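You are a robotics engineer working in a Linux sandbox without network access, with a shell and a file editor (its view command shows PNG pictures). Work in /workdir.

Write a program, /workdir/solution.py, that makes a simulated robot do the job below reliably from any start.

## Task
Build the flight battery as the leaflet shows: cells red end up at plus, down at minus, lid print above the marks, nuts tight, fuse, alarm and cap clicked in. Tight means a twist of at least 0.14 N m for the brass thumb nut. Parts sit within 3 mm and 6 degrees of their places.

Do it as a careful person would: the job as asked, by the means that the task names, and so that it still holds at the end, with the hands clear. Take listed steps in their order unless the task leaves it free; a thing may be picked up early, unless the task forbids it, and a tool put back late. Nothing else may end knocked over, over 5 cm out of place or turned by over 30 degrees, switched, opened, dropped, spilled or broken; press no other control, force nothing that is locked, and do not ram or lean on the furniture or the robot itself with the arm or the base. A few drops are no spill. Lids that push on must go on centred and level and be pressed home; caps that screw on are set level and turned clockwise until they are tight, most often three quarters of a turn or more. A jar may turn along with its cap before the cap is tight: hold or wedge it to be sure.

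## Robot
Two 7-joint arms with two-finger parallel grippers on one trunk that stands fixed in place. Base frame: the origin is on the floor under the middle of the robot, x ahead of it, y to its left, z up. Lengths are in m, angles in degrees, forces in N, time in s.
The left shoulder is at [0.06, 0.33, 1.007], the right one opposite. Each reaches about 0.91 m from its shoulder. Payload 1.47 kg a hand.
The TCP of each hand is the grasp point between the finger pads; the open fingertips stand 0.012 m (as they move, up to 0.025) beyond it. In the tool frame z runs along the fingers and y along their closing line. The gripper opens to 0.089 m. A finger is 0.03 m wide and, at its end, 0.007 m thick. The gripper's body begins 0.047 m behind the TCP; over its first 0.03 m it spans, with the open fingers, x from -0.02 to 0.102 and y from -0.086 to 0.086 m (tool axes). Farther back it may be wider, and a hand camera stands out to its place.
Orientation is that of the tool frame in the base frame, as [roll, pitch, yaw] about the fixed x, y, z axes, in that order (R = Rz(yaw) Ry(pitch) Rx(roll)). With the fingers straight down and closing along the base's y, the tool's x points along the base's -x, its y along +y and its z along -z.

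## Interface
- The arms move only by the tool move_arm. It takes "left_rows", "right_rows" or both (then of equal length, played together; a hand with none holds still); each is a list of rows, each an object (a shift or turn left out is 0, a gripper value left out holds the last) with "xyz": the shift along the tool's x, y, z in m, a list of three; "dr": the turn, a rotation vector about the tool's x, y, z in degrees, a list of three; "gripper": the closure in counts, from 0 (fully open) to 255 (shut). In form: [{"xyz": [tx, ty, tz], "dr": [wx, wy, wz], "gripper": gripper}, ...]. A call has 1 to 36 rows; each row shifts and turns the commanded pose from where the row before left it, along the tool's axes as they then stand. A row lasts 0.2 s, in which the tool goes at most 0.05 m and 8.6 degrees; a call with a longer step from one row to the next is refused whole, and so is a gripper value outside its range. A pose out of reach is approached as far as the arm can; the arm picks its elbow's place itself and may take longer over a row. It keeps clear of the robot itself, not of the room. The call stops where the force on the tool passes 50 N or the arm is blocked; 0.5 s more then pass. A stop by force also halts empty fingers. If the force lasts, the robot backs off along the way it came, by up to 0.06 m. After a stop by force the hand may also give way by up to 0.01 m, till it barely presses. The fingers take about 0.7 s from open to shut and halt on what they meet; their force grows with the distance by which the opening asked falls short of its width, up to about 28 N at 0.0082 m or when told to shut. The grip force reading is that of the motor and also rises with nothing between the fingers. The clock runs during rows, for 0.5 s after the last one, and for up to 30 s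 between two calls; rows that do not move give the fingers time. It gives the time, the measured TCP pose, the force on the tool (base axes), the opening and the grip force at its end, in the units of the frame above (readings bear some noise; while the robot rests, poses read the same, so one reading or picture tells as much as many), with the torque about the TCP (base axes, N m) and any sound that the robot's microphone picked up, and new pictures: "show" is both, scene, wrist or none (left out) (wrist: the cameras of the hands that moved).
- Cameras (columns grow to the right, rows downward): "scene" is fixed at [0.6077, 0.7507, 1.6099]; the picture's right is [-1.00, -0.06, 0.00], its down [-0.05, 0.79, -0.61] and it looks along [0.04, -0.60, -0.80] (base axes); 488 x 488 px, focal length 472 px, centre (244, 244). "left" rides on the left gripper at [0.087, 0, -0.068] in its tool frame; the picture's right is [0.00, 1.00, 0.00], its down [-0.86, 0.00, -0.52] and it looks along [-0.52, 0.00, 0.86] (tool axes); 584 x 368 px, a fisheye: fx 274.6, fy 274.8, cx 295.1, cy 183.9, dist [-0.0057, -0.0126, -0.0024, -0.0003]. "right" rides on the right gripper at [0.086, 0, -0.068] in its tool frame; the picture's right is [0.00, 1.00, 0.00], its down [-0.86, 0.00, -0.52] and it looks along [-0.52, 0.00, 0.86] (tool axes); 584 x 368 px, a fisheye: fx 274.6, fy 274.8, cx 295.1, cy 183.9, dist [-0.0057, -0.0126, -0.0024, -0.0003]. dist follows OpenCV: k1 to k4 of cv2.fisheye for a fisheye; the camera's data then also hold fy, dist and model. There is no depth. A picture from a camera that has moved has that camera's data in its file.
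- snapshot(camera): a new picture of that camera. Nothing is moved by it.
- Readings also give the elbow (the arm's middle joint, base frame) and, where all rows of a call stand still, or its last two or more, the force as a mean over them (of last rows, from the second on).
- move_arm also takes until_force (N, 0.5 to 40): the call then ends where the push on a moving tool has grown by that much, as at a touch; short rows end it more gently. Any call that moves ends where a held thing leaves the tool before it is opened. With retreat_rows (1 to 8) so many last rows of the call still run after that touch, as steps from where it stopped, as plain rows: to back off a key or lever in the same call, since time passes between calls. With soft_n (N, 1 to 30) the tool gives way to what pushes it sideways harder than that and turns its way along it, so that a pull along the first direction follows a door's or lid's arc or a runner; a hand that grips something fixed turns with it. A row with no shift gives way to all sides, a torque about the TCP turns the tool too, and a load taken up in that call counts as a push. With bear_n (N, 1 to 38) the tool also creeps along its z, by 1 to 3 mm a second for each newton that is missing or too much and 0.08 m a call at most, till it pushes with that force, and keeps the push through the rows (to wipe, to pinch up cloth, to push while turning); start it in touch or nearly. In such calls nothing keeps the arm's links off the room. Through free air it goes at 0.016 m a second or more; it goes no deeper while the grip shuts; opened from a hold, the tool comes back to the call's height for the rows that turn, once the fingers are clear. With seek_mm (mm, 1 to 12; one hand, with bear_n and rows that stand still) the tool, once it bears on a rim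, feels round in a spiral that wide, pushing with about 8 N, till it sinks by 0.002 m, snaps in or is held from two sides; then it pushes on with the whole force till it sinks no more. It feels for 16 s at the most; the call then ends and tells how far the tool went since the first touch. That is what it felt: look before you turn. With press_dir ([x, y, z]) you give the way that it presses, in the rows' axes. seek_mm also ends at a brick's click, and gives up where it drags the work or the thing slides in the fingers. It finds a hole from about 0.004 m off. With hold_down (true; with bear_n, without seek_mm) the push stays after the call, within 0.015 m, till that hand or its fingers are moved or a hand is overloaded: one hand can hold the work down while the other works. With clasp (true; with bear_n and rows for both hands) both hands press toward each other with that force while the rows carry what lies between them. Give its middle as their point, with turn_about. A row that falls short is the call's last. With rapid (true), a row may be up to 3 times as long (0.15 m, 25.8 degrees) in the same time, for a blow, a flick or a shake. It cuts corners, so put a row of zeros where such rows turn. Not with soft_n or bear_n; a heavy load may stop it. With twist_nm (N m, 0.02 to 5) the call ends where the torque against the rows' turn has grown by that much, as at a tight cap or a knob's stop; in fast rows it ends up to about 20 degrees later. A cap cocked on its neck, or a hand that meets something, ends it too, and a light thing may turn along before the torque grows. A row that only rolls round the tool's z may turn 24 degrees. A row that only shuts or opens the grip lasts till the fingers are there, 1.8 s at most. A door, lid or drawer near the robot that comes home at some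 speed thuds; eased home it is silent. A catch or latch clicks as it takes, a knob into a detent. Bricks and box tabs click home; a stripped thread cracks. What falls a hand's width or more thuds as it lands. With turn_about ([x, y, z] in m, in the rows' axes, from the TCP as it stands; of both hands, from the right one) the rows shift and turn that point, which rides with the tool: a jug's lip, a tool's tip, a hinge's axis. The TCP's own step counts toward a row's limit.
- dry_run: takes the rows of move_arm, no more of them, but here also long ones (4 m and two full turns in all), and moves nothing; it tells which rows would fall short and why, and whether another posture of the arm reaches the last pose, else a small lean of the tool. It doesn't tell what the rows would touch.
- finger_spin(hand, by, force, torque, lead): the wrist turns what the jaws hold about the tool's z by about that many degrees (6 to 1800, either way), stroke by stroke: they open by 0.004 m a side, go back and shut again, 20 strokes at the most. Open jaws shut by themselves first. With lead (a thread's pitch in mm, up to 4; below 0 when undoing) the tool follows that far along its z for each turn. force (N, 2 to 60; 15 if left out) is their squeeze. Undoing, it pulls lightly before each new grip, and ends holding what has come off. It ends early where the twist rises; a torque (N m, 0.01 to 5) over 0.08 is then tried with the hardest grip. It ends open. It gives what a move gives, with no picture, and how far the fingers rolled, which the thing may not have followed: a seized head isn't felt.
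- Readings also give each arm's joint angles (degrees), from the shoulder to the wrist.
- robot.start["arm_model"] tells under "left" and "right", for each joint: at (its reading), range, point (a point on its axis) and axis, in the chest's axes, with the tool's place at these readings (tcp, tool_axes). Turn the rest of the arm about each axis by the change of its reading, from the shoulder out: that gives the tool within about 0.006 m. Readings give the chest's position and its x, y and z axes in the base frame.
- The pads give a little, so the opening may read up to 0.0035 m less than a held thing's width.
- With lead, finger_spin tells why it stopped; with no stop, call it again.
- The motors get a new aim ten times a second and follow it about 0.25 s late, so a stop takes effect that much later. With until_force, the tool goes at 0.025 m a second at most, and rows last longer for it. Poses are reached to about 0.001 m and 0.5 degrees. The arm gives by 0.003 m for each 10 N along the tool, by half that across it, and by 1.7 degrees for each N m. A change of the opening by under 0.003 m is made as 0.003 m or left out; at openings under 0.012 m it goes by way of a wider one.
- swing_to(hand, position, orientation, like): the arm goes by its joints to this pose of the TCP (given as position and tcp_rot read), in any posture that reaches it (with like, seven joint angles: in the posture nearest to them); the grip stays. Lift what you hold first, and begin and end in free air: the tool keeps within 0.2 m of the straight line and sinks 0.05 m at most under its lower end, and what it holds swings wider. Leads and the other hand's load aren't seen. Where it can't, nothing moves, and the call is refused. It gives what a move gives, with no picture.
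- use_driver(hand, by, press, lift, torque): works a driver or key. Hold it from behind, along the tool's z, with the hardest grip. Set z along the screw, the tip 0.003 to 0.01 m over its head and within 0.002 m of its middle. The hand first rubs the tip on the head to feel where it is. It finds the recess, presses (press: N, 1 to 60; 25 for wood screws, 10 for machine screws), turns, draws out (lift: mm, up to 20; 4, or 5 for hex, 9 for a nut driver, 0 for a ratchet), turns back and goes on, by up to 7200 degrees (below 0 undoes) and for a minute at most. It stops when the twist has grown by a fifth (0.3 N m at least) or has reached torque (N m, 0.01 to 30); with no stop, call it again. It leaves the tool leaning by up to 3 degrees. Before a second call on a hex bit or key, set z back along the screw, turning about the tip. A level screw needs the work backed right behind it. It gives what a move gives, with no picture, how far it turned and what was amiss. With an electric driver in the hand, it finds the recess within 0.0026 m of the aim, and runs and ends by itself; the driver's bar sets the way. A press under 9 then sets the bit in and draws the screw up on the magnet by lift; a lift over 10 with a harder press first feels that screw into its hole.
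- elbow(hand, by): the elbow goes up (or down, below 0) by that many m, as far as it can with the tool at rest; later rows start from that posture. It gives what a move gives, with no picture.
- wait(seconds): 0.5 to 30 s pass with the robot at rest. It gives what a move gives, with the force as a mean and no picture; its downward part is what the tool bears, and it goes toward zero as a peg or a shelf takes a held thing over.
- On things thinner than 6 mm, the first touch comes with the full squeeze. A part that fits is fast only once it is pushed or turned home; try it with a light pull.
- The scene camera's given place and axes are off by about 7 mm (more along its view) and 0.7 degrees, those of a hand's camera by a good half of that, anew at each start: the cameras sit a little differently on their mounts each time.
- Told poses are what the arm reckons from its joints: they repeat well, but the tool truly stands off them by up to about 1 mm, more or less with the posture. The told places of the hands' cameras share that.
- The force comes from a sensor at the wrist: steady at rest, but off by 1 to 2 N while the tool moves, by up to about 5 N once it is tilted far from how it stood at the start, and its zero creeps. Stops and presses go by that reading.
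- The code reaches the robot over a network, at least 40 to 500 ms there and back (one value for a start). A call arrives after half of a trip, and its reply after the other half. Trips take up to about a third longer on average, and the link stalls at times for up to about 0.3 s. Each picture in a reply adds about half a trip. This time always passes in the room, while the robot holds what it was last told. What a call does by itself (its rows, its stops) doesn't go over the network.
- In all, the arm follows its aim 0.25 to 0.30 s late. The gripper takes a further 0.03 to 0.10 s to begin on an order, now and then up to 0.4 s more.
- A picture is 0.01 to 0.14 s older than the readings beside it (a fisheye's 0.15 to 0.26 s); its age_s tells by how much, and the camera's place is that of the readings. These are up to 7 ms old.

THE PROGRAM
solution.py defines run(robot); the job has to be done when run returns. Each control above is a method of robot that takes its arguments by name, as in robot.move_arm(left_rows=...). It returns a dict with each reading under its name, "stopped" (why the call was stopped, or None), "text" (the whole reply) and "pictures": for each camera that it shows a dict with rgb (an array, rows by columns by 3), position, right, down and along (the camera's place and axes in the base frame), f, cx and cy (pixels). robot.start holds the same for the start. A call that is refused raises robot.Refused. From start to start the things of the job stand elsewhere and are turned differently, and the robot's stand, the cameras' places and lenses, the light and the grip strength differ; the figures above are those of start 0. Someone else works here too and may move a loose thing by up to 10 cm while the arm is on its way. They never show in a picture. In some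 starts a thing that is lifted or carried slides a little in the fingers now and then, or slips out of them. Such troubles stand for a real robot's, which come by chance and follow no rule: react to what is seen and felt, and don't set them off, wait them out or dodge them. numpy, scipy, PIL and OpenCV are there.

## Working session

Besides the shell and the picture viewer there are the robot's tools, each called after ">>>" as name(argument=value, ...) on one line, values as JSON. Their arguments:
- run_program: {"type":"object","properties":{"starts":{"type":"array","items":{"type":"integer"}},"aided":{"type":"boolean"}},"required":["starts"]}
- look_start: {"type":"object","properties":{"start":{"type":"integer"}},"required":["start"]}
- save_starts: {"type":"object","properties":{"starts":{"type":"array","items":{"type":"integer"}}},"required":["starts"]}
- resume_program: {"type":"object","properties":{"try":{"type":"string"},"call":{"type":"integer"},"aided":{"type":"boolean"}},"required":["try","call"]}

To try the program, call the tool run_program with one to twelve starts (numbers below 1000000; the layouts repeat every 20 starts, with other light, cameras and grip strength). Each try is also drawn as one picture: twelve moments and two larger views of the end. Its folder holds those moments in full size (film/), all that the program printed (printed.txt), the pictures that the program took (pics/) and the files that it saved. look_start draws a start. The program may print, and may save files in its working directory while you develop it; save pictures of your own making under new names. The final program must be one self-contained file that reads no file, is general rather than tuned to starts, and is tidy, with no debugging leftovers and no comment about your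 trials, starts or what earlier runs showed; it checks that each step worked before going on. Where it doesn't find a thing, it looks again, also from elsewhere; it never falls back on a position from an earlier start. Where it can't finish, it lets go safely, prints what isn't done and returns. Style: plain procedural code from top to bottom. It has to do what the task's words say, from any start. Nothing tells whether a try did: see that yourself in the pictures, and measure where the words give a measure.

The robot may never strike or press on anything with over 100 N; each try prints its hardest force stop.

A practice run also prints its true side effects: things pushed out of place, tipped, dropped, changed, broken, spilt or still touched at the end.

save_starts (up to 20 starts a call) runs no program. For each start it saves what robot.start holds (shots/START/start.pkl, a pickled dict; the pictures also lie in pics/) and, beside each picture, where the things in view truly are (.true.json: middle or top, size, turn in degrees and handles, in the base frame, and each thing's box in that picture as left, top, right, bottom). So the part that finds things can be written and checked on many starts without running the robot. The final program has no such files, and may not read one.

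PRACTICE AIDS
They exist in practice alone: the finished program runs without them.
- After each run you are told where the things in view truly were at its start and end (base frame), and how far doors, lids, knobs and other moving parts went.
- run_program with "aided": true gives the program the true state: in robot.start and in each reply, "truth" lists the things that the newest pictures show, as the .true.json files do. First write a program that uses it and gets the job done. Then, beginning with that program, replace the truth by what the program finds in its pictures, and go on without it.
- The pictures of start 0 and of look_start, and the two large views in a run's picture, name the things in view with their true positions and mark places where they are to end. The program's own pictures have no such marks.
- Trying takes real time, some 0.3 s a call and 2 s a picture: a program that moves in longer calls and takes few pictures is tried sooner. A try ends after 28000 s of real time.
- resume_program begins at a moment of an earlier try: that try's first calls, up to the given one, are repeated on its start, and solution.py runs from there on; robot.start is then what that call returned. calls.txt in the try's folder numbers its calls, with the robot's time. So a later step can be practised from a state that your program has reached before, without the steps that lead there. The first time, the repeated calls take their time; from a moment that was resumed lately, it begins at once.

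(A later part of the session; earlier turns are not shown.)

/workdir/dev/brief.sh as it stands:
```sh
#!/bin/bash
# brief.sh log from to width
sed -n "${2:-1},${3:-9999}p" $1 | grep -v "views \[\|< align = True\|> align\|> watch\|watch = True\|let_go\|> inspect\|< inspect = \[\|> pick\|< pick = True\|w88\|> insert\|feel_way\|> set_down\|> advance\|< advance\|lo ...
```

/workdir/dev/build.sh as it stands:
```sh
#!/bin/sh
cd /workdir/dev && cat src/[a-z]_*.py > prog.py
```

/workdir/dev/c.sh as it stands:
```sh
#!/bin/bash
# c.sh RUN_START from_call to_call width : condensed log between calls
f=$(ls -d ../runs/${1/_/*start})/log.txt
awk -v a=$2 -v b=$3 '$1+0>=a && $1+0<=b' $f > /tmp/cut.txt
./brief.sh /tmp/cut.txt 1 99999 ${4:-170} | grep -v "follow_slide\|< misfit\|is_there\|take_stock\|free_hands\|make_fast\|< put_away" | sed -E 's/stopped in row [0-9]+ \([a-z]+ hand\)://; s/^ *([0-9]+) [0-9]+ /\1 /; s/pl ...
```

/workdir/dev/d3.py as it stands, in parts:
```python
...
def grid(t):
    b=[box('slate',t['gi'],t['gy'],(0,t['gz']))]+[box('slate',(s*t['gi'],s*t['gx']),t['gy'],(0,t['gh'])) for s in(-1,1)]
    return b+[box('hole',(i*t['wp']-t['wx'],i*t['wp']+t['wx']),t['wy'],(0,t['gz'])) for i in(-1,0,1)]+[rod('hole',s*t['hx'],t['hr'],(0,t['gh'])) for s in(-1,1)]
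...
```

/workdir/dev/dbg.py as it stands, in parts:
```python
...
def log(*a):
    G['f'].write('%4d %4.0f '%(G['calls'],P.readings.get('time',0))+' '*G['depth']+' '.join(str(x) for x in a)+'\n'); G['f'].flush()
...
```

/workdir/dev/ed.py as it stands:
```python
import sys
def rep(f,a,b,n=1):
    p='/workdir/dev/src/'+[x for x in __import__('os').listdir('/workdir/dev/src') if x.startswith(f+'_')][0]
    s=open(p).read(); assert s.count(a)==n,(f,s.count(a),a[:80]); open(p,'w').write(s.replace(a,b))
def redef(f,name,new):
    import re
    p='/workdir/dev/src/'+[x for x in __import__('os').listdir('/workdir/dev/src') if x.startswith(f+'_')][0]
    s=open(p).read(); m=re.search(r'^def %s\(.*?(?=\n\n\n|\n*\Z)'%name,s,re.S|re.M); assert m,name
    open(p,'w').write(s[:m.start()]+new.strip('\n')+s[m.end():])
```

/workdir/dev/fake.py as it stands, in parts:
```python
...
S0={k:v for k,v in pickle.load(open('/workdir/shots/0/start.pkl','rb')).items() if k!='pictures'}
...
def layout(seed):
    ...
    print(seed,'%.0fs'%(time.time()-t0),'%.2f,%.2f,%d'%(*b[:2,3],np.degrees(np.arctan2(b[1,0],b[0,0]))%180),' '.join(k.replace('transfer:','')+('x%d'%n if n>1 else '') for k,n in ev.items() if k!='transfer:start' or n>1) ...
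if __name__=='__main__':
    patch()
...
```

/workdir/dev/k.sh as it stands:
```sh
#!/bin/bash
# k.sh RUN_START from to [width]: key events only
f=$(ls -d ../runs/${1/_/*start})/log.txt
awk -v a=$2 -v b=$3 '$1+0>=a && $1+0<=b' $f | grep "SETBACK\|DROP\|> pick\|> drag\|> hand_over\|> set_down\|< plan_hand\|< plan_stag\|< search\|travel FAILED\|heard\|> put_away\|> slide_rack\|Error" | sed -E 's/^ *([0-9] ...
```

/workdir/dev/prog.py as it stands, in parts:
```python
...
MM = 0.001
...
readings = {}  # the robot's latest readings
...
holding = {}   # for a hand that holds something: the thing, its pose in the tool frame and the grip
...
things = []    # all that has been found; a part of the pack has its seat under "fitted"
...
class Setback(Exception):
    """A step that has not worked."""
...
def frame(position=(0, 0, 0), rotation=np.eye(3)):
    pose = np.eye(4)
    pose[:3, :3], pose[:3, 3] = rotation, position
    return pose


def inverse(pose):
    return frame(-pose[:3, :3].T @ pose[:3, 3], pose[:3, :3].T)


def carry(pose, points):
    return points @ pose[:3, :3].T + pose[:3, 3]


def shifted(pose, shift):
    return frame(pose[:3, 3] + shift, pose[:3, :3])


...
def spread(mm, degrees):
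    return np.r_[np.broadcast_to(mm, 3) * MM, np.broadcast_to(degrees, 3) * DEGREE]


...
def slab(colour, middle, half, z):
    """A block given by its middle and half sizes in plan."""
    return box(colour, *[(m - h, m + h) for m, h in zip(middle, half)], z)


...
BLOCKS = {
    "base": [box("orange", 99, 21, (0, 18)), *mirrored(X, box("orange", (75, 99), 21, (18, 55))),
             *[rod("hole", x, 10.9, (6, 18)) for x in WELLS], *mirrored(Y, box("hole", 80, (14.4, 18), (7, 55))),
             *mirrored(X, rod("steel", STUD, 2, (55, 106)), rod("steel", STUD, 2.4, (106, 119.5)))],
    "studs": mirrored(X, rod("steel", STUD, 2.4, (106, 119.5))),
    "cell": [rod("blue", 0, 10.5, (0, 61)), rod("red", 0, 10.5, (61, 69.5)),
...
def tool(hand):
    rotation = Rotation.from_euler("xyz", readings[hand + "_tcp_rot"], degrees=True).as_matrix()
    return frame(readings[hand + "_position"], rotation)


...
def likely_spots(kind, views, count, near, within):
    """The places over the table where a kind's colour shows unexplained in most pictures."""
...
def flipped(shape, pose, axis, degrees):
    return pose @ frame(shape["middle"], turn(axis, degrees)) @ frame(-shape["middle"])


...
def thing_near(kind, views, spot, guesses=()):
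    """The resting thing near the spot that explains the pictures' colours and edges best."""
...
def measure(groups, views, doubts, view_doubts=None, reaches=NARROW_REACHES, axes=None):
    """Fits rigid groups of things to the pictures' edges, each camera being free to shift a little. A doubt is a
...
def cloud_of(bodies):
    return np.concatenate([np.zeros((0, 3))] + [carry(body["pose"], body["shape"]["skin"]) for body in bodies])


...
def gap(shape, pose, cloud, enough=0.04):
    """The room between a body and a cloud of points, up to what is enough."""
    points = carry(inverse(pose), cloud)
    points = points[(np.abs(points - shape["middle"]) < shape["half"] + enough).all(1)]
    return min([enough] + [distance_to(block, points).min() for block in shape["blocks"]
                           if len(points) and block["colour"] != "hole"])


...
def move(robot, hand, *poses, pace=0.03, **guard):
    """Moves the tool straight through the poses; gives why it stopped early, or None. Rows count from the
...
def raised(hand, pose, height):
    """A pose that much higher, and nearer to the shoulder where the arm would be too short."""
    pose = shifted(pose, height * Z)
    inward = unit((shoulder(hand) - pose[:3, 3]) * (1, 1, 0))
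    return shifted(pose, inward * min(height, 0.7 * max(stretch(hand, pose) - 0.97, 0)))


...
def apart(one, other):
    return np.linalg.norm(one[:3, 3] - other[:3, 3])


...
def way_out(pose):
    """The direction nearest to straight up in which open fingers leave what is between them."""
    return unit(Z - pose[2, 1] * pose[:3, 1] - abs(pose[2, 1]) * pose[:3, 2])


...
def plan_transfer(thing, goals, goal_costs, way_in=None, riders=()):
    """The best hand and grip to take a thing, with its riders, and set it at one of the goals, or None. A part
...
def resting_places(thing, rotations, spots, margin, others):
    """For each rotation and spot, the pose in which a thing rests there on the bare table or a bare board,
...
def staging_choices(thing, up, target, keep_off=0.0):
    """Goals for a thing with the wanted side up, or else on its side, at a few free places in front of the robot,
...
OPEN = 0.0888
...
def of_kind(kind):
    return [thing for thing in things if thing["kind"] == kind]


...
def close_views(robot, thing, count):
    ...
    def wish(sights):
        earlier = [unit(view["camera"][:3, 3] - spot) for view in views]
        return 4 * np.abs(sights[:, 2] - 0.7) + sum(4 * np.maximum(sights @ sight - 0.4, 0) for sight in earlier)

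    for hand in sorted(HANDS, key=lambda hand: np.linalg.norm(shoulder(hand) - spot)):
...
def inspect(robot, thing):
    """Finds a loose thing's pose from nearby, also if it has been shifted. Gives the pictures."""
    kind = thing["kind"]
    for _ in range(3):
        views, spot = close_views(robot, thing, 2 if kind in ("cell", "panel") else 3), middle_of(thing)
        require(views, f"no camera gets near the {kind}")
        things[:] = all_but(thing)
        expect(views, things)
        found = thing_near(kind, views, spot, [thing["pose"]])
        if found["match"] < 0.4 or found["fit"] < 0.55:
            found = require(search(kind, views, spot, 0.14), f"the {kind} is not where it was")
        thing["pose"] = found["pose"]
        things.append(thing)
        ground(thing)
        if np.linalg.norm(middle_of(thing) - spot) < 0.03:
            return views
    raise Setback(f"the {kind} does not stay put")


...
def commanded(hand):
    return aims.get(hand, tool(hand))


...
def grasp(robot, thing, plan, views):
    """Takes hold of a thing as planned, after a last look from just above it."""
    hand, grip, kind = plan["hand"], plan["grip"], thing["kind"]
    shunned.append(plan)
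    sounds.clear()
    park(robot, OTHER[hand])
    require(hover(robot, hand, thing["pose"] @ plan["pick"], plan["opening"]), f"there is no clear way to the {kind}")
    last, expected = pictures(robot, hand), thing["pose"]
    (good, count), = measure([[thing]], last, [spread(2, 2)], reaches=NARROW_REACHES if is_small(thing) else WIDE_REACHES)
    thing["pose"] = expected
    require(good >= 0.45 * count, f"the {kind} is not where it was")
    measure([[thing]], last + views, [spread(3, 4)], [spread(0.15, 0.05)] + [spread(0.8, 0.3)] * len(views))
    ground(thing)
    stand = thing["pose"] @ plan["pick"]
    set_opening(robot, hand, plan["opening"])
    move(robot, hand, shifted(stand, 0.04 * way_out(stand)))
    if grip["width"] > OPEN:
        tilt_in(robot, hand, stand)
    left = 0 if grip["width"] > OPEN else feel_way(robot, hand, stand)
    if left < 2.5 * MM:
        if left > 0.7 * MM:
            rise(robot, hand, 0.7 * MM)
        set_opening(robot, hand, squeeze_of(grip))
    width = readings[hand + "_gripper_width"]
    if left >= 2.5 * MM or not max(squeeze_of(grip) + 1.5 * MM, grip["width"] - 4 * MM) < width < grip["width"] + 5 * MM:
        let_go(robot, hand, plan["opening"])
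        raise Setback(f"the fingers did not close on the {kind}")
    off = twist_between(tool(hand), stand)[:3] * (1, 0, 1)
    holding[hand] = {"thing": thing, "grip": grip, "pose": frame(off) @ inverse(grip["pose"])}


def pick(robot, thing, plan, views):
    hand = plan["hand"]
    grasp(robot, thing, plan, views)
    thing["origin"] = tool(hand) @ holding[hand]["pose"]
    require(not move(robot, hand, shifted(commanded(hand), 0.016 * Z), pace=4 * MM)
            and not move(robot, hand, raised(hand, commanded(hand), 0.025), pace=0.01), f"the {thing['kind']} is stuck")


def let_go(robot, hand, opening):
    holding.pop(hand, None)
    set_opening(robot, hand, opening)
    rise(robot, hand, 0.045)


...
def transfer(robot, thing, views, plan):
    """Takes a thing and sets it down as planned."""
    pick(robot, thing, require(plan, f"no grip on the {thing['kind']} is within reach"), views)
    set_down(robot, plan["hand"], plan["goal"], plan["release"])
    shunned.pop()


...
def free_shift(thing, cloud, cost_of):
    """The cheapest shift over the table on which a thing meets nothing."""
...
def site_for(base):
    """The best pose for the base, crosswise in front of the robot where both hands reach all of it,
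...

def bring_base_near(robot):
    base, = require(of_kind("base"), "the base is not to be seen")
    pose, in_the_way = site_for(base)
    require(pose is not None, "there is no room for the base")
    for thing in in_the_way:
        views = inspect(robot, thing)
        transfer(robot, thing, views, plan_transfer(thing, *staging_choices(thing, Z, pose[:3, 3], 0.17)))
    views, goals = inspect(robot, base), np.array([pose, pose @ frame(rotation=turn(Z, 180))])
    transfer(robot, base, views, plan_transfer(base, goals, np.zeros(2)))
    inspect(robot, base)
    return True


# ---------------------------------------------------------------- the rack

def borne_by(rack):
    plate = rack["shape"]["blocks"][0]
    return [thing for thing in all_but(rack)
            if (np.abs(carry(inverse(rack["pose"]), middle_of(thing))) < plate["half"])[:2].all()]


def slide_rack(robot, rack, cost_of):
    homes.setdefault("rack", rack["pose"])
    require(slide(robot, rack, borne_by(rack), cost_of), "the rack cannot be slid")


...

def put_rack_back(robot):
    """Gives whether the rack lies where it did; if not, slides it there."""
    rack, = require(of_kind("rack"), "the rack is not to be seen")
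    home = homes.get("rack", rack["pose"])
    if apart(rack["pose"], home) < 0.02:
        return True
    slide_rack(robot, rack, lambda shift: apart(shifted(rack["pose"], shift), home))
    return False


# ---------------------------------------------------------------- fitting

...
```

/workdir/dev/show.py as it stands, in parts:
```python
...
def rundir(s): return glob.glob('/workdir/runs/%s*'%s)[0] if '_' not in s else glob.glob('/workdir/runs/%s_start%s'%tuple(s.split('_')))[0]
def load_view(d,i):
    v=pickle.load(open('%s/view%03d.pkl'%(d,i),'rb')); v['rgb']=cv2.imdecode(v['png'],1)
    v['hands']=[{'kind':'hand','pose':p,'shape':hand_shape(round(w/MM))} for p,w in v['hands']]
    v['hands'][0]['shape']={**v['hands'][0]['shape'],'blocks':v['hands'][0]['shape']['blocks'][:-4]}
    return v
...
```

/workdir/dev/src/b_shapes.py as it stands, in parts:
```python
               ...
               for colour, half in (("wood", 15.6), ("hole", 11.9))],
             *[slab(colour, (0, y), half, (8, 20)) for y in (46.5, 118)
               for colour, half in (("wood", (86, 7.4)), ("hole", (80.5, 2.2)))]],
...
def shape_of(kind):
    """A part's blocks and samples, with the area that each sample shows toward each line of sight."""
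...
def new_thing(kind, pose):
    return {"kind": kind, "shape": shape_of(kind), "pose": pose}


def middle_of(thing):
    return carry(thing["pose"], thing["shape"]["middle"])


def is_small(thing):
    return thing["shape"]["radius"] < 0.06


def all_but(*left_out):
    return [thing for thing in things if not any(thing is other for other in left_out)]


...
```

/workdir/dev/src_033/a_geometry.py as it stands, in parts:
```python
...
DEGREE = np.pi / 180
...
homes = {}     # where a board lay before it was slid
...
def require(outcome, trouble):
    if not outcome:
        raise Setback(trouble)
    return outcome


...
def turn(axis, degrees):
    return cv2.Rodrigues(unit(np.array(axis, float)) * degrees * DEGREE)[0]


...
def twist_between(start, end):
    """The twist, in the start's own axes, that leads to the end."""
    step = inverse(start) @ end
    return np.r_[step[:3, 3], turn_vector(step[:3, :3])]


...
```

```bash
cd /workdir/dev; cat > t50.py <<'EOF'
from show import *
import dbg, prog as P, re
cases=[]
for r in ('037_600','037_603','037_604','037_612'):
    d=rundir(r); L=open(d+'/log.txt').read().split('\n'); k=[i for i,l in enumerate(L) if '> inspect(panel' in l][-1]
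    ids=[int(x) for l in L[k:k+6] for x in re.findall(r"views \[\((\d+)",l)]
    V=[load_view(d,i) for i in ids]; cases.append(([new_thing(*x) for x in V[0]['things']],V))
B=list(BLOCKS['rack'])
def test(y1,y2):
    BLOCKS['rack']=B[:-4]+[slab(colour, (0, y), half, (8, 20)) for y in (y1,y2) for colour, half in (("wood", (86, 7.4)), ("hole", (80.5, 2.2)))]; shape_of.cache_clear(); sh=shape_of('rack'); out=[]
    for th,V in cases:
        things[:]=[dict(t) for t in th]; f,=of_kind('rack'); f['shape']=sh
        (g,c),=measure([[f]],V,[spread((4,4,0.3),(0.2,0.2,2))],[spread(0.5,0.2)]*len(V),reaches=(6,4,3,2,1.5)); out.append(g/c)
        loc=[round(float(carry(inverse(f['pose']),middle_of(p))[1]*1000),1) for p in of_kind('panel') if abs(middle_of(p)[1])>0.12]
        out[-1]=(round(float(g/c),3),loc)
    return out
for y in((46.5,118),(46.5,116.5),(45.5,115.5),(45,115)): print(y,test(*y))
EOF
timeout 500 python3 t50.py; grep -h -A12 "> pick(base" ../runs/037_start60[0-4]/log.txt | grep -c . ; grep -h "F \[[^]]*, -[3-9]\.[0-9]\]" ../runs/037_*/log.txt | cut -c1-120 | head
```

```text
(46.5, 118) [(0.685, [116.0]), (0.659, [43.0]), (0.705, [116.1]), (0.649, [117.4])]
(46.5, 116.5) [(0.73, [115.8]), (0.624, [43.8]), (0.775, [115.8]), (0.669, [117.2])]
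(45.5, 115.5) [(0.604, [115.6]), (0.602, [43.3]), (0.673, [115.4]), (0.697, [117.3])]
(45, 115) [(0.578, [116.2]), (0.676, [43.0]), (0.593, [116.4]), (0.715, [117.3])]
55
 614 1131    . move_arm left [707.7 348.9 805. ] F [-0.4, -0.6, -4.3] T [-0.58, -0.06, 0.06] w88.9  
 870 1610    . move_arm left [613.2 168.9 883.4] F [-0.5, -0.7, -4.4] T [-0.57, 0.12, 0.03] w59.6  
 592  978    . move_arm right [538.2 -85.3 848. ] F [3.6, 1.4, -4.6] T [-0.65, -0.1, -0.45] w33.7  
 594  981    . move_arm right [537.9 -84.6 773.1] F [3.5, 1.3, -4.5] T [-0.63, -0.09, -0.43] w33.7  
 595  984    . move_arm right [537.9 -84.7 767.6] F [3.6, 1.3, -4.6] T [-0.63, -0.1, -0.44] w33.7  
 596  986    . move_arm right [537.8 -84.6 767.6] F [3.5, 1.3, -4.5] T [-0.63, -0.1, -0.42] w18.0  
1153 2209    . move_arm right [ 727.6 -297.6  825.5] F [2.6, 1.2, -3.7] T [-0.56, 0.11, -0.29] w45.6  
1155 2212    . move_arm right [ 728.  -296.7  781.6] F [2.7, 1.1, -3.8] T [-0.57, 0.12, -0.3] w45.6  
1156 2215    . move_arm right [ 727.9 -296.6  775.4] F [2.5, 1.2, -3.8] T [-0.57, 0.1, -0.28] w45.6  
1157 2217    . move_arm right [ 728.  -296.8  775.7] F [2.8, 1.3, -3.8] T [-0.58, 0.13, -0.31] w28.9  
```

```bash
cd /workdir/dev; cat > /tmp/e1.py <<'EOF'
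from ed import *
rep('b','for y in (46.5, 118)','for y in (46.3, 116.3)')
redef('c','search','''
def search(kind, views, near, within, rivals=()):
    """The best unexplained thing of a kind that the pictures show within a distance of a place, or else the best
    of its rivals. None if none is credible."""
    found = list(rivals)
    for spot in likely_spots(kind, views, 3 if shape_of(kind)["radius"] > 0.06 else 8, near, within):
        found.append(thing_near(kind, views, spot))
        if found[-1]["match"] > 0.55 and found[-1]["fit"] > 0.7:
            return found[-1]
    credible = [thing for thing in found if thing["fit"] > 0.25 and thing["match"] > 0.3 * (1 - thing["fit"])]
    return max(credible, key=lambda thing: thing["merit"], default=None)
''')
rep('f','search(kind, views, spot, 0.14)','search(kind, views, spot, 0.14, [found])')
rep('f','''        return 4 * np.abs(sights[:, 2] - 0.7) + sum(4 * np.maximum(sights @ sight - 0.4, 0) for sight in earlier)
''','''        edge_on = np.maximum(0.45 - np.abs(sights @ thing["pose"][:3, 1]), 0) * (thing["kind"] == "panel")
        return (4 * np.abs(sights[:, 2] - 0.7) + 12 * edge_on
                + sum(4 * np.maximum(sights @ sight - 0.4, 0) for sight in earlier))
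''')
rep('f','''    """Takes hold of a thing as planned, after a last look from just above it."""''','''    """Takes hold of a thing as planned, after a last look from just above it. Gives the upward force that the
    empty hand read there."""''')
rep('f','''    move(robot, hand, shifted(stand, 0.04 * way_out(stand)))
    if grip["width"] > OPEN:''','''    move(robot, hand, shifted(stand, 0.04 * way_out(stand)))
    unloaded = readings[hand + "_contact_force"][2]
    if grip["width"] > OPEN:''')
rep('f','''"pose": frame(off) @ inverse(grip["pose"])}
''','''"pose": frame(off) @ inverse(grip["pose"])}
    return unloaded
''')
redef('f','pick','''
def pick(robot, thing, plan, views):
    """Takes a thing and lifts it. One that is too heavy for what it is has its holder in tow, and is put back."""
    hand, unloaded = plan["hand"], grasp(robot, thing, plan, views)
    thing["origin"], stand = tool(hand) @ holding[hand]["pose"], commanded(hand)
    if (move(robot, hand, shifted(stand, 0.016 * Z), pace=4 * MM)
            or thing["kind"] != "base" and readings[hand + "_contact_force"][2] < unloaded - 3
            or move(robot, hand, raised(hand, commanded(hand), 0.025), pace=0.01)):
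        move(robot, hand, stand, pace=3 * MM)
        let_go(robot, hand, plan["opening"])
        raise Setback(f"the {thing['kind']} is stuck")
''')
EOF
PYTHONPATH=. python3 /tmp/e1.py; ./build.sh; grep -n "search(" src/*.py | cut -c1-150; cat f0.txt | tail -n +19 | cut -c1-220
cat > t51.py <<'EOF'
from fake import *
import matplotlib; matplotlib.use('Agg'); import matplotlib.pyplot as plt
seeds=eval(sys.argv[1]); fig,ax=plt.subplots(len(seeds),1,figsize=(9,4*len(seeds)),squeeze=False)
for a,s in zip(ax[:,0],seeds):
    readings.update(S0); layout(s)
    for t in things:
        c=carry(t['pose'],t['shape']['edges'][0]); a.plot(-c[:,1],c[:,0],'.',ms=1); m=middle_of(t); a.text(-m[1],m[0],t['kind'],fontsize=7)
    a.set_aspect('equal'); a.set_ylim(.45,1); a.grid()
plt.tight_layout(); plt.savefig('a.png',dpi=90)
EOF
python3 t51.py "[41]"
```

```text
src/c_vision.py:353:def search(kind, views, near, within, rivals=()):
src/f_handling.py:88:    found = search(kind, views, before[:3, 3], 0.2)
src/f_handling.py:111:        while len(of_kind(kind)) < count and (thing := search(kind, views, np.array([0.7, 0.35 * side]), 0.33 if side else 1)):
src/f_handling.py:169:            found = require(search(kind, views, spot, 0.14, [found]), f"the {kind} is not where it was")
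47 128s 0.61,0.00,89 grid fuse alarm 
48 115s 0.63,0.00,89 startx2 linkx2 lid nut Traceback (most recent call last):
  File "/workdir/dev/t51.py", line 2, in <module>
    import matplotlib; matplotlib.use('Agg'); import matplotlib.pyplot as plt
    ^^^^^^^^^^^^^^^^^
ModuleNotFoundError: No module named 'matplotlib'
```

```bash
cd /workdir/dev; cat > t51.py <<'EOF'
from fake import *
def plot(extra=()):
    im=np.full((400,1000,3),255,np.uint8); P2=lambda p:(int(500-p[1]*750),int((1.0-p[0])*750))
    for t in list(things)+list(extra):
        for p in carry(t['pose'],t['shape']['edges'][0]): cv2.circle(im,P2(p),0,(0,0,255) if any(t is e for e in extra) else (90,60,0),-1)
        cv2.putText(im,t['kind'],P2(middle_of(t)),0,0.35,(0,120,0))
    cv2.line(im,P2((.482,1)),P2((.482,-1)),(0,0,0)); cv2.drawMarker(im,P2((.61,0)),(0,0,255)); return im
if __name__=='__main__':
    ims=[]
    for s in eval(sys.argv[1]):
        readings.update(S0); layout(s); b,=of_kind('base'); p,w=site_for(b); print(s,None if p is None else dbg.fmt(p),[t['kind'] for t in w]); ims.append(plot([new_thing('base',p)] if p is not None else []))
    cv2.imwrite('a.png',np.vstack(ims))
EOF
python3 t51.py "[41]"
```

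```text
41 None []
```

View /workdir/dev/a.png

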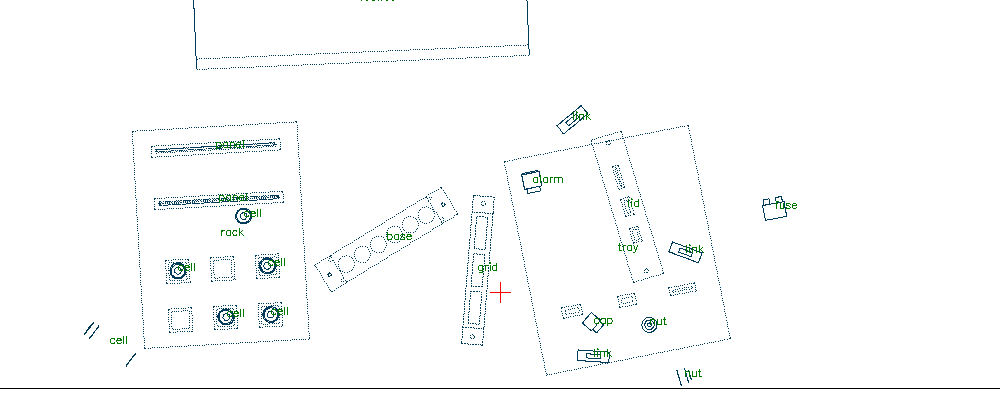

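```bash
cd /workdir/dev; pkill -f fake.py || kill $(ps aux | grep "fake.py" | grep -v grep | awk '{print $2}'); cat > /tmp/e1.py <<'EOF'
from ed import *
redef('g','site_for','''
def site_for(base, movable):
    """The best pose for the base, crosswise in front of the robot where both hands reach all of it,
    and those of the movable parts that lie in the way there. None if there is no room."""
    places = resting_places(base, [turn(Z, yaw) for yaw in range(50, 131, 10)],
                            list(product(np.arange(0.565, 0.63, 0.015), np.arange(-0.09, 0.091, 0.015))),
                            0.008, all_but(base, *movable))
    best, site = np.inf, None
    for pose, room in places:
        cost = np.linalg.norm(pose[:2, 3] - (0.61, 0)) + 0.08 * abs(pose[0, 0]) - min(room, 0.04)
        if cost < best:
            rooms = [gap(base["shape"], pose, cloud_of([thing]), 0.05) for thing in movable]
            cost += sum(0.06 if room < 0.028 else 0.05 - room for room in rooms)
            if cost < best:
                best, site = cost, (pose, [thing for thing, room in zip(movable, rooms) if room < 0.028])
    return site
''')
redef('g','bring_base_near','''
def bring_base_near(robot):
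    """Clears a site for the base and sets it there. Without a site it stays where it is."""
    base, = require(of_kind("base"), "the base is not to be seen")
    small = [thing for thing in things if is_small(thing)]
    if site := site_for(base, small) or site_for(base, small + of_kind("grid") + of_kind("lid")):
        pose, in_the_way = site
        for thing in in_the_way:
            views = inspect(robot, thing)
            choices = staging_choices(thing, Z, pose[:3, 3], 0.17 if is_small(thing) else 0.24)
            transfer(robot, thing, views, plan_transfer(thing, *choices))
        views, goals = inspect(robot, base), np.array([pose, pose @ frame(rotation=turn(Z, 180))])
        transfer(robot, base, views, plan_transfer(base, goals, np.zeros(2)))
    inspect(robot, base)
    return True
''')
redef('f','slide','''
def slide(robot, thing, riders, cost_of, angle=0):
    """Takes hold of a thing and slides it, with what it bears, by the cheapest shift that is free, and turns it
    by an angle. Gives whether it could."""
    shift = free_shift(thing, cloud_of(all_but(thing, *riders)), cost_of)
    goal = shifted(flipped(thing["shape"], thing["pose"], Z, angle), shift)
    change = goal @ inverse(thing["pose"])
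    plan = (shift.any() or angle) and plan_transfer(thing, goal[None], np.zeros(1), riders=riders)
    if plan:
        grasp(robot, thing, plan, [])
        hand, before = plan["hand"], thing["pose"]
        move(robot, hand, change @ commanded(hand), pace=5 * MM, until_force=15)
        for rider in riders:
            rider["pose"] = thing["pose"] @ inverse(before) @ rider["pose"]
        let_go(robot, hand, plan["release"])
    return bool(plan)
''')
redef('g','slide_rack','''
def slide_rack(robot, rack, cost_of, angle=0):
    homes.setdefault("rack", rack["pose"])
    require(slide(robot, rack, borne_by(rack), cost_of, angle), "the rack cannot be slid")
''')
redef('g','put_rack_back','''
def put_rack_back(robot):
    """Gives whether the rack lies as it did; if not, slides it there."""
    rack, = require(of_kind("rack"), "the rack is not to be seen")
    home = homes.get("rack", rack["pose"])
    angle = twist_between(rack["pose"], home)[5] / DEGREE
    if apart(rack["pose"], home) < 0.02 and abs(angle) < 10:
        return True
    slide_rack(robot, rack, lambda shift: apart(shifted(rack["pose"], shift), home), np.clip(angle, -45, 45))
    return False
''')
EOF
PYTHONPATH=. python3 /tmp/e1.py; ./build.sh; sed -n '/^def twist_between/,/^def /p' src/a_geometry.py; sed -i 's/p,w=site_for(b);/sm=[t for t in things if is_small(t)]; p,w=site_for(b,sm) or site_for(b,sm+of_kind("grid")+of_kind("lid")) or (None,[]);/' t51.py; cp f0.txt f0_old.txt; (timeout 400 python3 fake.py "[41]" > f1.txt 2>&1 &) ; timeout 400 python3 fake.py "[18]"; sleep 20; cat f1.txt
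```

```text
def twist_between(start, end):
    """The twist, in the start's own axes, that leads to the end."""
    step = inverse(start) @ end
    return np.r_[step[:3, 3], turn_vector(step[:3, :3])]


def spread(mm, degrees):
18 119s 0.60,0.02,49 startx2 lid nutx4 
```

```bash
cd /workdir/dev; cat f1.txt; ./c.sh 037_618 1570 1593 190 | tail -22; echo; ./c.sh 037_618 1625 1680 170 | head -24
```

```text
1572 . right [620.5 44.5 887.6] F [1.3,-0.5,10.9] w12.0 
1573 . right [620.9 44.6 887.7] F [0.8,-0.7,12.3] w12.0 
1574 . right [620.8 44.6 887.7] F [2.6,0.0,13.0] w12.0 
1575 . right [620.9 44.5 887.6] F [1.0,-0.3,14.5] w12.0 
1576 . right [620.9 44.6 887.6] F [1.9,-0.3,15.5] w12.0 
1577 . right [621. 44.6 887.6] F [1.5,-0.5,16.6] w12.0 
1578 . right [621.1 44.8 887.6] F [0.9,-1.2,18.9] w12.0 
1579 . right [621.3 44.9 887.6] F [1.3,-0.2,19.9] w12.0 
1580 . right [621.4 44.9 887.5] F [0.6,-0.4,21.1] w12.0 
1581 . right [621.4 45.1 887.5] F [1.4,-0.9,22.1] w12.0 
1582 . right [621.3 45.1 887.5] F [1.6,-0.4,23.0] w12.0 
1583 . right [621. 45.2 887.7] F [0.7,-0.9,25.9] w12.0 
1584 . right [621.2 45.3 887.7] F [0.2,-1.2,26.6] w12.0 
1585 . right [621.3 45.3 887.7] F [1.0,-0.5,27.5] w12.0 
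1586 . right [621.1 45.4 887.7] F [2.0,-0.6,28.4] w12.0 
1587 . right [621.2 45.4 887.6] F [0.1,-1.2,30.1] w12.0 
1588 < press = 0.0001 
1589 . right [621.4 45.6 886.9] F [2.2,-0.4,0.1] w25.9 
1593 < height 0.0005 
1593 m216 sits cap 70/226 d[0.39 0.35 2.66] r[-0.8 0.4 -1.]; lid 392/432 d[0.2 0.67 -0.56] r[-0. -0. -0.2]
1593 sits 
1593 SETBACK insert the cap does not sit in its place

1625 > find_pack()
1625 < find_pack = None 
1625 < search(cap [0.7,0.0] 1) = cap[632.8 59.1 856.6] up[-1. 0.06 -0.01] yaw146.2 
1638 < pt(cap[632.9 59.2 856.4] up[-1. 0.02 -0.01] yaw163.6 arr [0.0,0.0] [0.0,0.0,0.037]) = None 4s
1638 < pt(cap[632.9 59.2 856.4] up[-1. 0.02 -0.01] yaw163.6 arr arr) = None 12s
1638 < plan_staging(cap[632.9 59.2 856.4] up[-1. 0.02 -0.01] yaw163.6 [0.0,0.0,1.0] arr [0.0,0.0,0.037]) = [None,False] 12s
1638 > make_room(cap[632.9 59.2 856.4] up[-1. 0.02 -0.01] yaw163.6)
1638 < make_room = False 
1638 > drag(cap[632.9 59.2 856.4] up[-1. 0.02 -0.01] yaw163.6)
1639 . left [584.9 108.5 847.7] F [0.4,0.4,-0.6] w0.0 
1645 . left [626.9 58.6 892.] F [1.9,0.9,-0.3] w0.0  TOUCH 
1646 . left [566.1 188.4 822.4] F [1.9,1.2,-1.4] w0.0 heard: thud
1647 . left [562.3 195.8 817.3] F [1.5,0.9,-1.4] w0.0 
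1648 < drag = None 
1661 < search(cap [0.5689,0.1952,0.8564] 0.1400) = cap[578.2 57.2 746.1] up[-0.1 0.99 0.05] yaw156.8 
1675 < pt(cap[577.9 57.4 745.] up[0. 1. -0.] yaw157.0 arr [0.0,0.0] [0.0,0.0,0.037]) = None 
1675 < pt(cap[577.9 57.4 745.] up[0. 1. -0.] yaw157.0 arr arr) = plan(left c20.4 Z place lean 54 open 39/28) 5s
1675 < pt(cap[550. 120. 745.] up[0. 1. 0.] yaw-120.0 arr [0.0,0.0] [0.0,0.0,0.037]) = plan(right c6.8 X place lean 30 open 34/28) 5s
1675 < plan_staging(cap[577.9 57.4 745.] up[0. 1. -0.] yaw157.0 [0.0,0.0,1.0] arr [0.0,0.0,0.037]) = [plan(left c20.4 Z place lean 54 open 39/28),True] 10s
1675 > grasp(cap[577.9 57.4 745.] up[0. 1. -0.] yaw157.0 plan(left c20.4 Z place lean 54 open 39/28))
```

```bash
cd /workdir/dev; ./c.sh 037_600 895 1010 170 | grep -v "search\|move_arm" | head -24; echo; ./k.sh 037_602 1190 1290 200 | head
```

```text
907 < pt(nut[545.7 -420.9 750.] up[1. -0.01 -0.] yaw178.9 arr arr [0.0,0.0,0.043]) = None 
907 < pt(nut[545.7 -420.9 750.] up[1. -0.01 -0.] yaw178.9 arr arr) = plan(right c7.5 Y place lean 11 open 36/36) 5s
907 < pt(nut[580. -450. 747.5] up[0. 0. 1.] yaw-100.0 arr arr [0.0,0.0,0.043]) = plan(right c0.1 Y place lean 0 open 36/36) 
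907 < plan_staging(nut[545.7 -420.9 750.] up[1. -0.01 -0.] yaw178.9 [0.0,0.0,1.0] arr [0.0,0.0,0.043]) = [plan(right c7.5 Y place lean 11 open 36/36),True] 6s
907 > grasp(nut[545.7 -420.9 750.] up[1. -0.01 -0.] yaw178.9 plan(right c7.5 Y place lean 11 open 36/36))
915 m137 grasp nut 58/134 d[0.48 0.87 -0.55] r[1. -0. 0.5]
915 SETBACK grasp the nut is not where it was
945 > find_pack()
945 < find_pack = None 
957 < pt(nut[545.8 -421.2 750.] up[1. -0.01 -0.] yaw178.6 arr arr [0.0,0.0,0.043]) = None 
957 < pt(nut[545.8 -421.2 750.] up[1. -0.01 -0.] yaw178.6 arr arr) = plan(right c7.5 Y place lean 12 open 36/36) 4s
957 < pt(nut[580. -450. 747.5] up[-0. -0. 1.] yaw80.0 arr arr [0.0,0.0,0.043]) = plan(right c0.1 Y place lean 0 open 36/36) 
957 < plan_staging(nut[545.8 -421.2 750.] up[1. -0.01 -0.] yaw178.6 [0.0,0.0,1.0] arr [0.0,0.0,0.043]) = [plan(right c7.5 Y place lean 12 open 36/36),True] 5s
957 > grasp(nut[545.8 -421.2 750.] up[1. -0.01 -0.] yaw178.6 plan(right c7.5 Y place lean 12 open 36/36))
965 m146 grasp nut 47/134 d[0.32 0.08 -0.76] r[1.1 -0. -0.1]
965 SETBACK grasp the nut is not where it was
995 > find_pack()
995 < find_pack = None 
1007 < pt(nut[545.9 -421.2 750.] up[1. -0.01 -0.] yaw178.4 arr arr [0.0,0.0,0.043]) = None 
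1007 < pt(nut[545.9 -421.2 750.] up[1. -0.01 -0.] yaw178.4 arr arr) = plan(right c7.7 Y place lean 60 open 36/36) 4s
1007 < pt(nut[580. -450. 747.5] up[-0. 0. 1.] yaw80.0 arr arr [0.0,0.0,0.043]) = plan(right c0.1 Y place lean 0 open 36/36) 
1007 < plan_staging(nut[545.9 -421.2 750.] up[1. -0.01 -0.] yaw178.4 [0.0,0.0,1.0] arr [0.0,0.0,0.043]) = [plan(right c7.7 Y place lean 60 open 36/36),True] 5s
1007 > grasp(nut[545.9 -421.2 750.] up[1. -0.01 -0.] yaw178.4 plan(right c7.7 Y place lean 60 open 36/36))

1210 < stage = [plan(left c2 Y place lean 17),True] 5s
1210 > pick(nut[ 524 -132. 747] up[ 0. -0.04 1. ] yaw-12 plan(left c2 Y place lean 17))
1223 > set_down(left P[ 550. -210. 748.] z[0. 0. 1.] x[ 1. -0. -0.] 0.0360)
1223 travel FAILED left P[ 543 -210. 818] z[ 0.31 -0. -0.95] x[-0.95 -0. -0.31]
1223 travel FAILED left P[ 543 -210. 858] z[ 0.31 -0. -0.95] x[-0.95 -0. -0.31]
1223 SETBACK set_down there is no clear way to set a part down
1223 > put_away(left)
1226 > set_down(left P[640. -90. 740.] z[-0. -0. 1.] x[-0.17 -0.98 -0. ] 0.0360)
1286 > pick(nut[640 -88 747] up[0. 0. 1.] yaw-0 plan(right c0 Y place lean 0))
```

```bash
cd /workdir/dev; cat f1.txt; ./c.sh 037_618 1505 1572 200 | grep -v "height\|^$" | tail -42 | cut -c1-200
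```

```text
41 149s 0.61,0.08,89 startx2 lid nut alarm cap 
1505 . right [572.8 21.9 878.] F [1.7,-0.2,11.4] w24.0 
1506 . right [572.4 21.9 877.6] F [0.8,-0.6,12.9] w24.0 
1507 . right [572.5 22. 877.5] F [0.2,-1.3,14.4] w24.0 
1508 . right [572.7 21.7 876.7] F [-0.2,-1.6,15.9] w24.0 heard: snap
1509 < press = 0.0001 
1510 . right [572.2 21.6 876.4] F [2.0,0.4,-0.6] w28.8 
1528 < pt(cap[645.5 -275.6 759.5] up[-0. 0. 1.] yaw-87.0 arr [0.0,0.0] [0.0,0.0,0.037]) = plan(right c0.2 Y place lean 0 open 26/26) 2s
1528 > grasp(cap[645.5 -275.6 759.5] up[-0. 0. 1.] yaw-87.0 plan(right c0.2 Y place lean 0 open 26/26))
1532 m205 grasp cap 64/102 d[-0.43 -0.4 0.48] r[0.8 -0.1 0.2]
1532 m206 grasp cap 320/513 d[-0.18 0.21 1.69] r[0.1 -1.3 0.6]
1533 . right [645.9 -275.5 832.4] F [2.1,-0.2,-0.2] w25.2 
1535 . right [645.1 -275.3 789.2] F [2.4,0.0,0.3] w25.2 
1536 . right [645. -275.7 783.2] F [2.3,0.1,0.1] w25.2 
1537 . right [644.9 -275.7 784.] F [2.6,0.1,1.2] w12.0 
1537 < grasp = None 
1550 m208 cap 89/172 d[-0.09 0.03 0.88] r[0.3 -0.3 0.1]; lid 389/419 d[-0.06 0.02 0.03] r[-0. -0. 0.1]
1550 m209 cap 41/107 d[0.25 0.32 -0.18] r[-2.4 1.9 0.1]; lid 387/417 d[-0.08 0.06 0.06] r[-0. -0. 0.1]
1554 m210 cap 111/172 d[-1.97 -2.42 -0.7] r[0.2 -0.2 -0.1]; lid 360/390 d[0.14 -0.12 0.24] r[-0. -0. 0.1]
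1554 m211 cap 35/69 d[0.58 0.68 -1.11] r[-0. 0. -0.1]; lid 371/412 d[-0.02 -0.21 -0.] r[-0. -0. 0.]
1558 m212 cap 90/174 d[-1.15 -1.32 -1.44] r[-0. -0.1 -0.1]; lid 355/388 d[0.02 0.09 0.42] r[-0. -0. 0.]
1558 m213 cap 40/80 d[0.49 0.73 -0.74] r[0.8 -0.6 0.2]; lid 362/402 d[-0.2 -0.06 0.09] r[-0. -0. -0.]
1562 m214 cap 88/175 d[-0.61 -0.66 -1.11] r[0.7 -0.7 -0.1]; lid 353/387 d[-0.17 -0.03 0.3] r[-0. -0. -0.1]
1562 m215 cap 44/96 d[0.01 0.12 -0.45] r[-1.5 1.3 0.2]; lid 360/395 d[-0.26 -0.09 -0.08] r[-0. -0. -0.1]
1564 . right [619.1 43.6 888.2] F [2.0,-0.1,2.7] w12.0 
1564 > press(right 0.8875 0.0043 26)
1568 . right [619.5 43.9 888.] F [1.5,-0.3,5.9] w12.0 
1569 . right [620. 44.2 887.7] F [2.0,-0.7,6.8] w12.0 
1570 . right [620.1 44.4 887.7] F [1.6,-0.6,8.1] w12.0 
1571 . right [620.2 44.5 887.7] F [2.1,0.1,8.8] w12.0 
1572 . right [620.5 44.5 887.6] F [1.3,-0.5,10.9] w12.0 
```

```bash
cd /workdir/dev; python3 show.py 037_618 5 36 m206 m214 m216; grep -h "measure_held cap" ../runs/037_*/log.txt | sed -E 's/.*measure_held (cap [0-9/]+).*/\1/' | awk '{split($2,a,"/"); printf "%.2f ", a[1]/a[2]}'
```

```text
0.60 0.60 0.64 0.14 0.70 0.66 0.73 0.39 0.64 0.59 0.54 0.46 0.54 0.61 0.59 0.49 0.67 0.45 0.68 0.26 0.62 0.41 0.77 0.70 0.33 0.65 0.30 0.76 0.72 0.72 0.65 0.38 0.76 0.69 0.69 0.80 0.78 0.65 0.41 0.63 0.29 0.78 0.67 0.29 0.72 0.28 0.52 0.38 0.65 0.51 0.52 0.50 0.50 0.46 0.74 0.29 0.75 0.72 0.43 
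```

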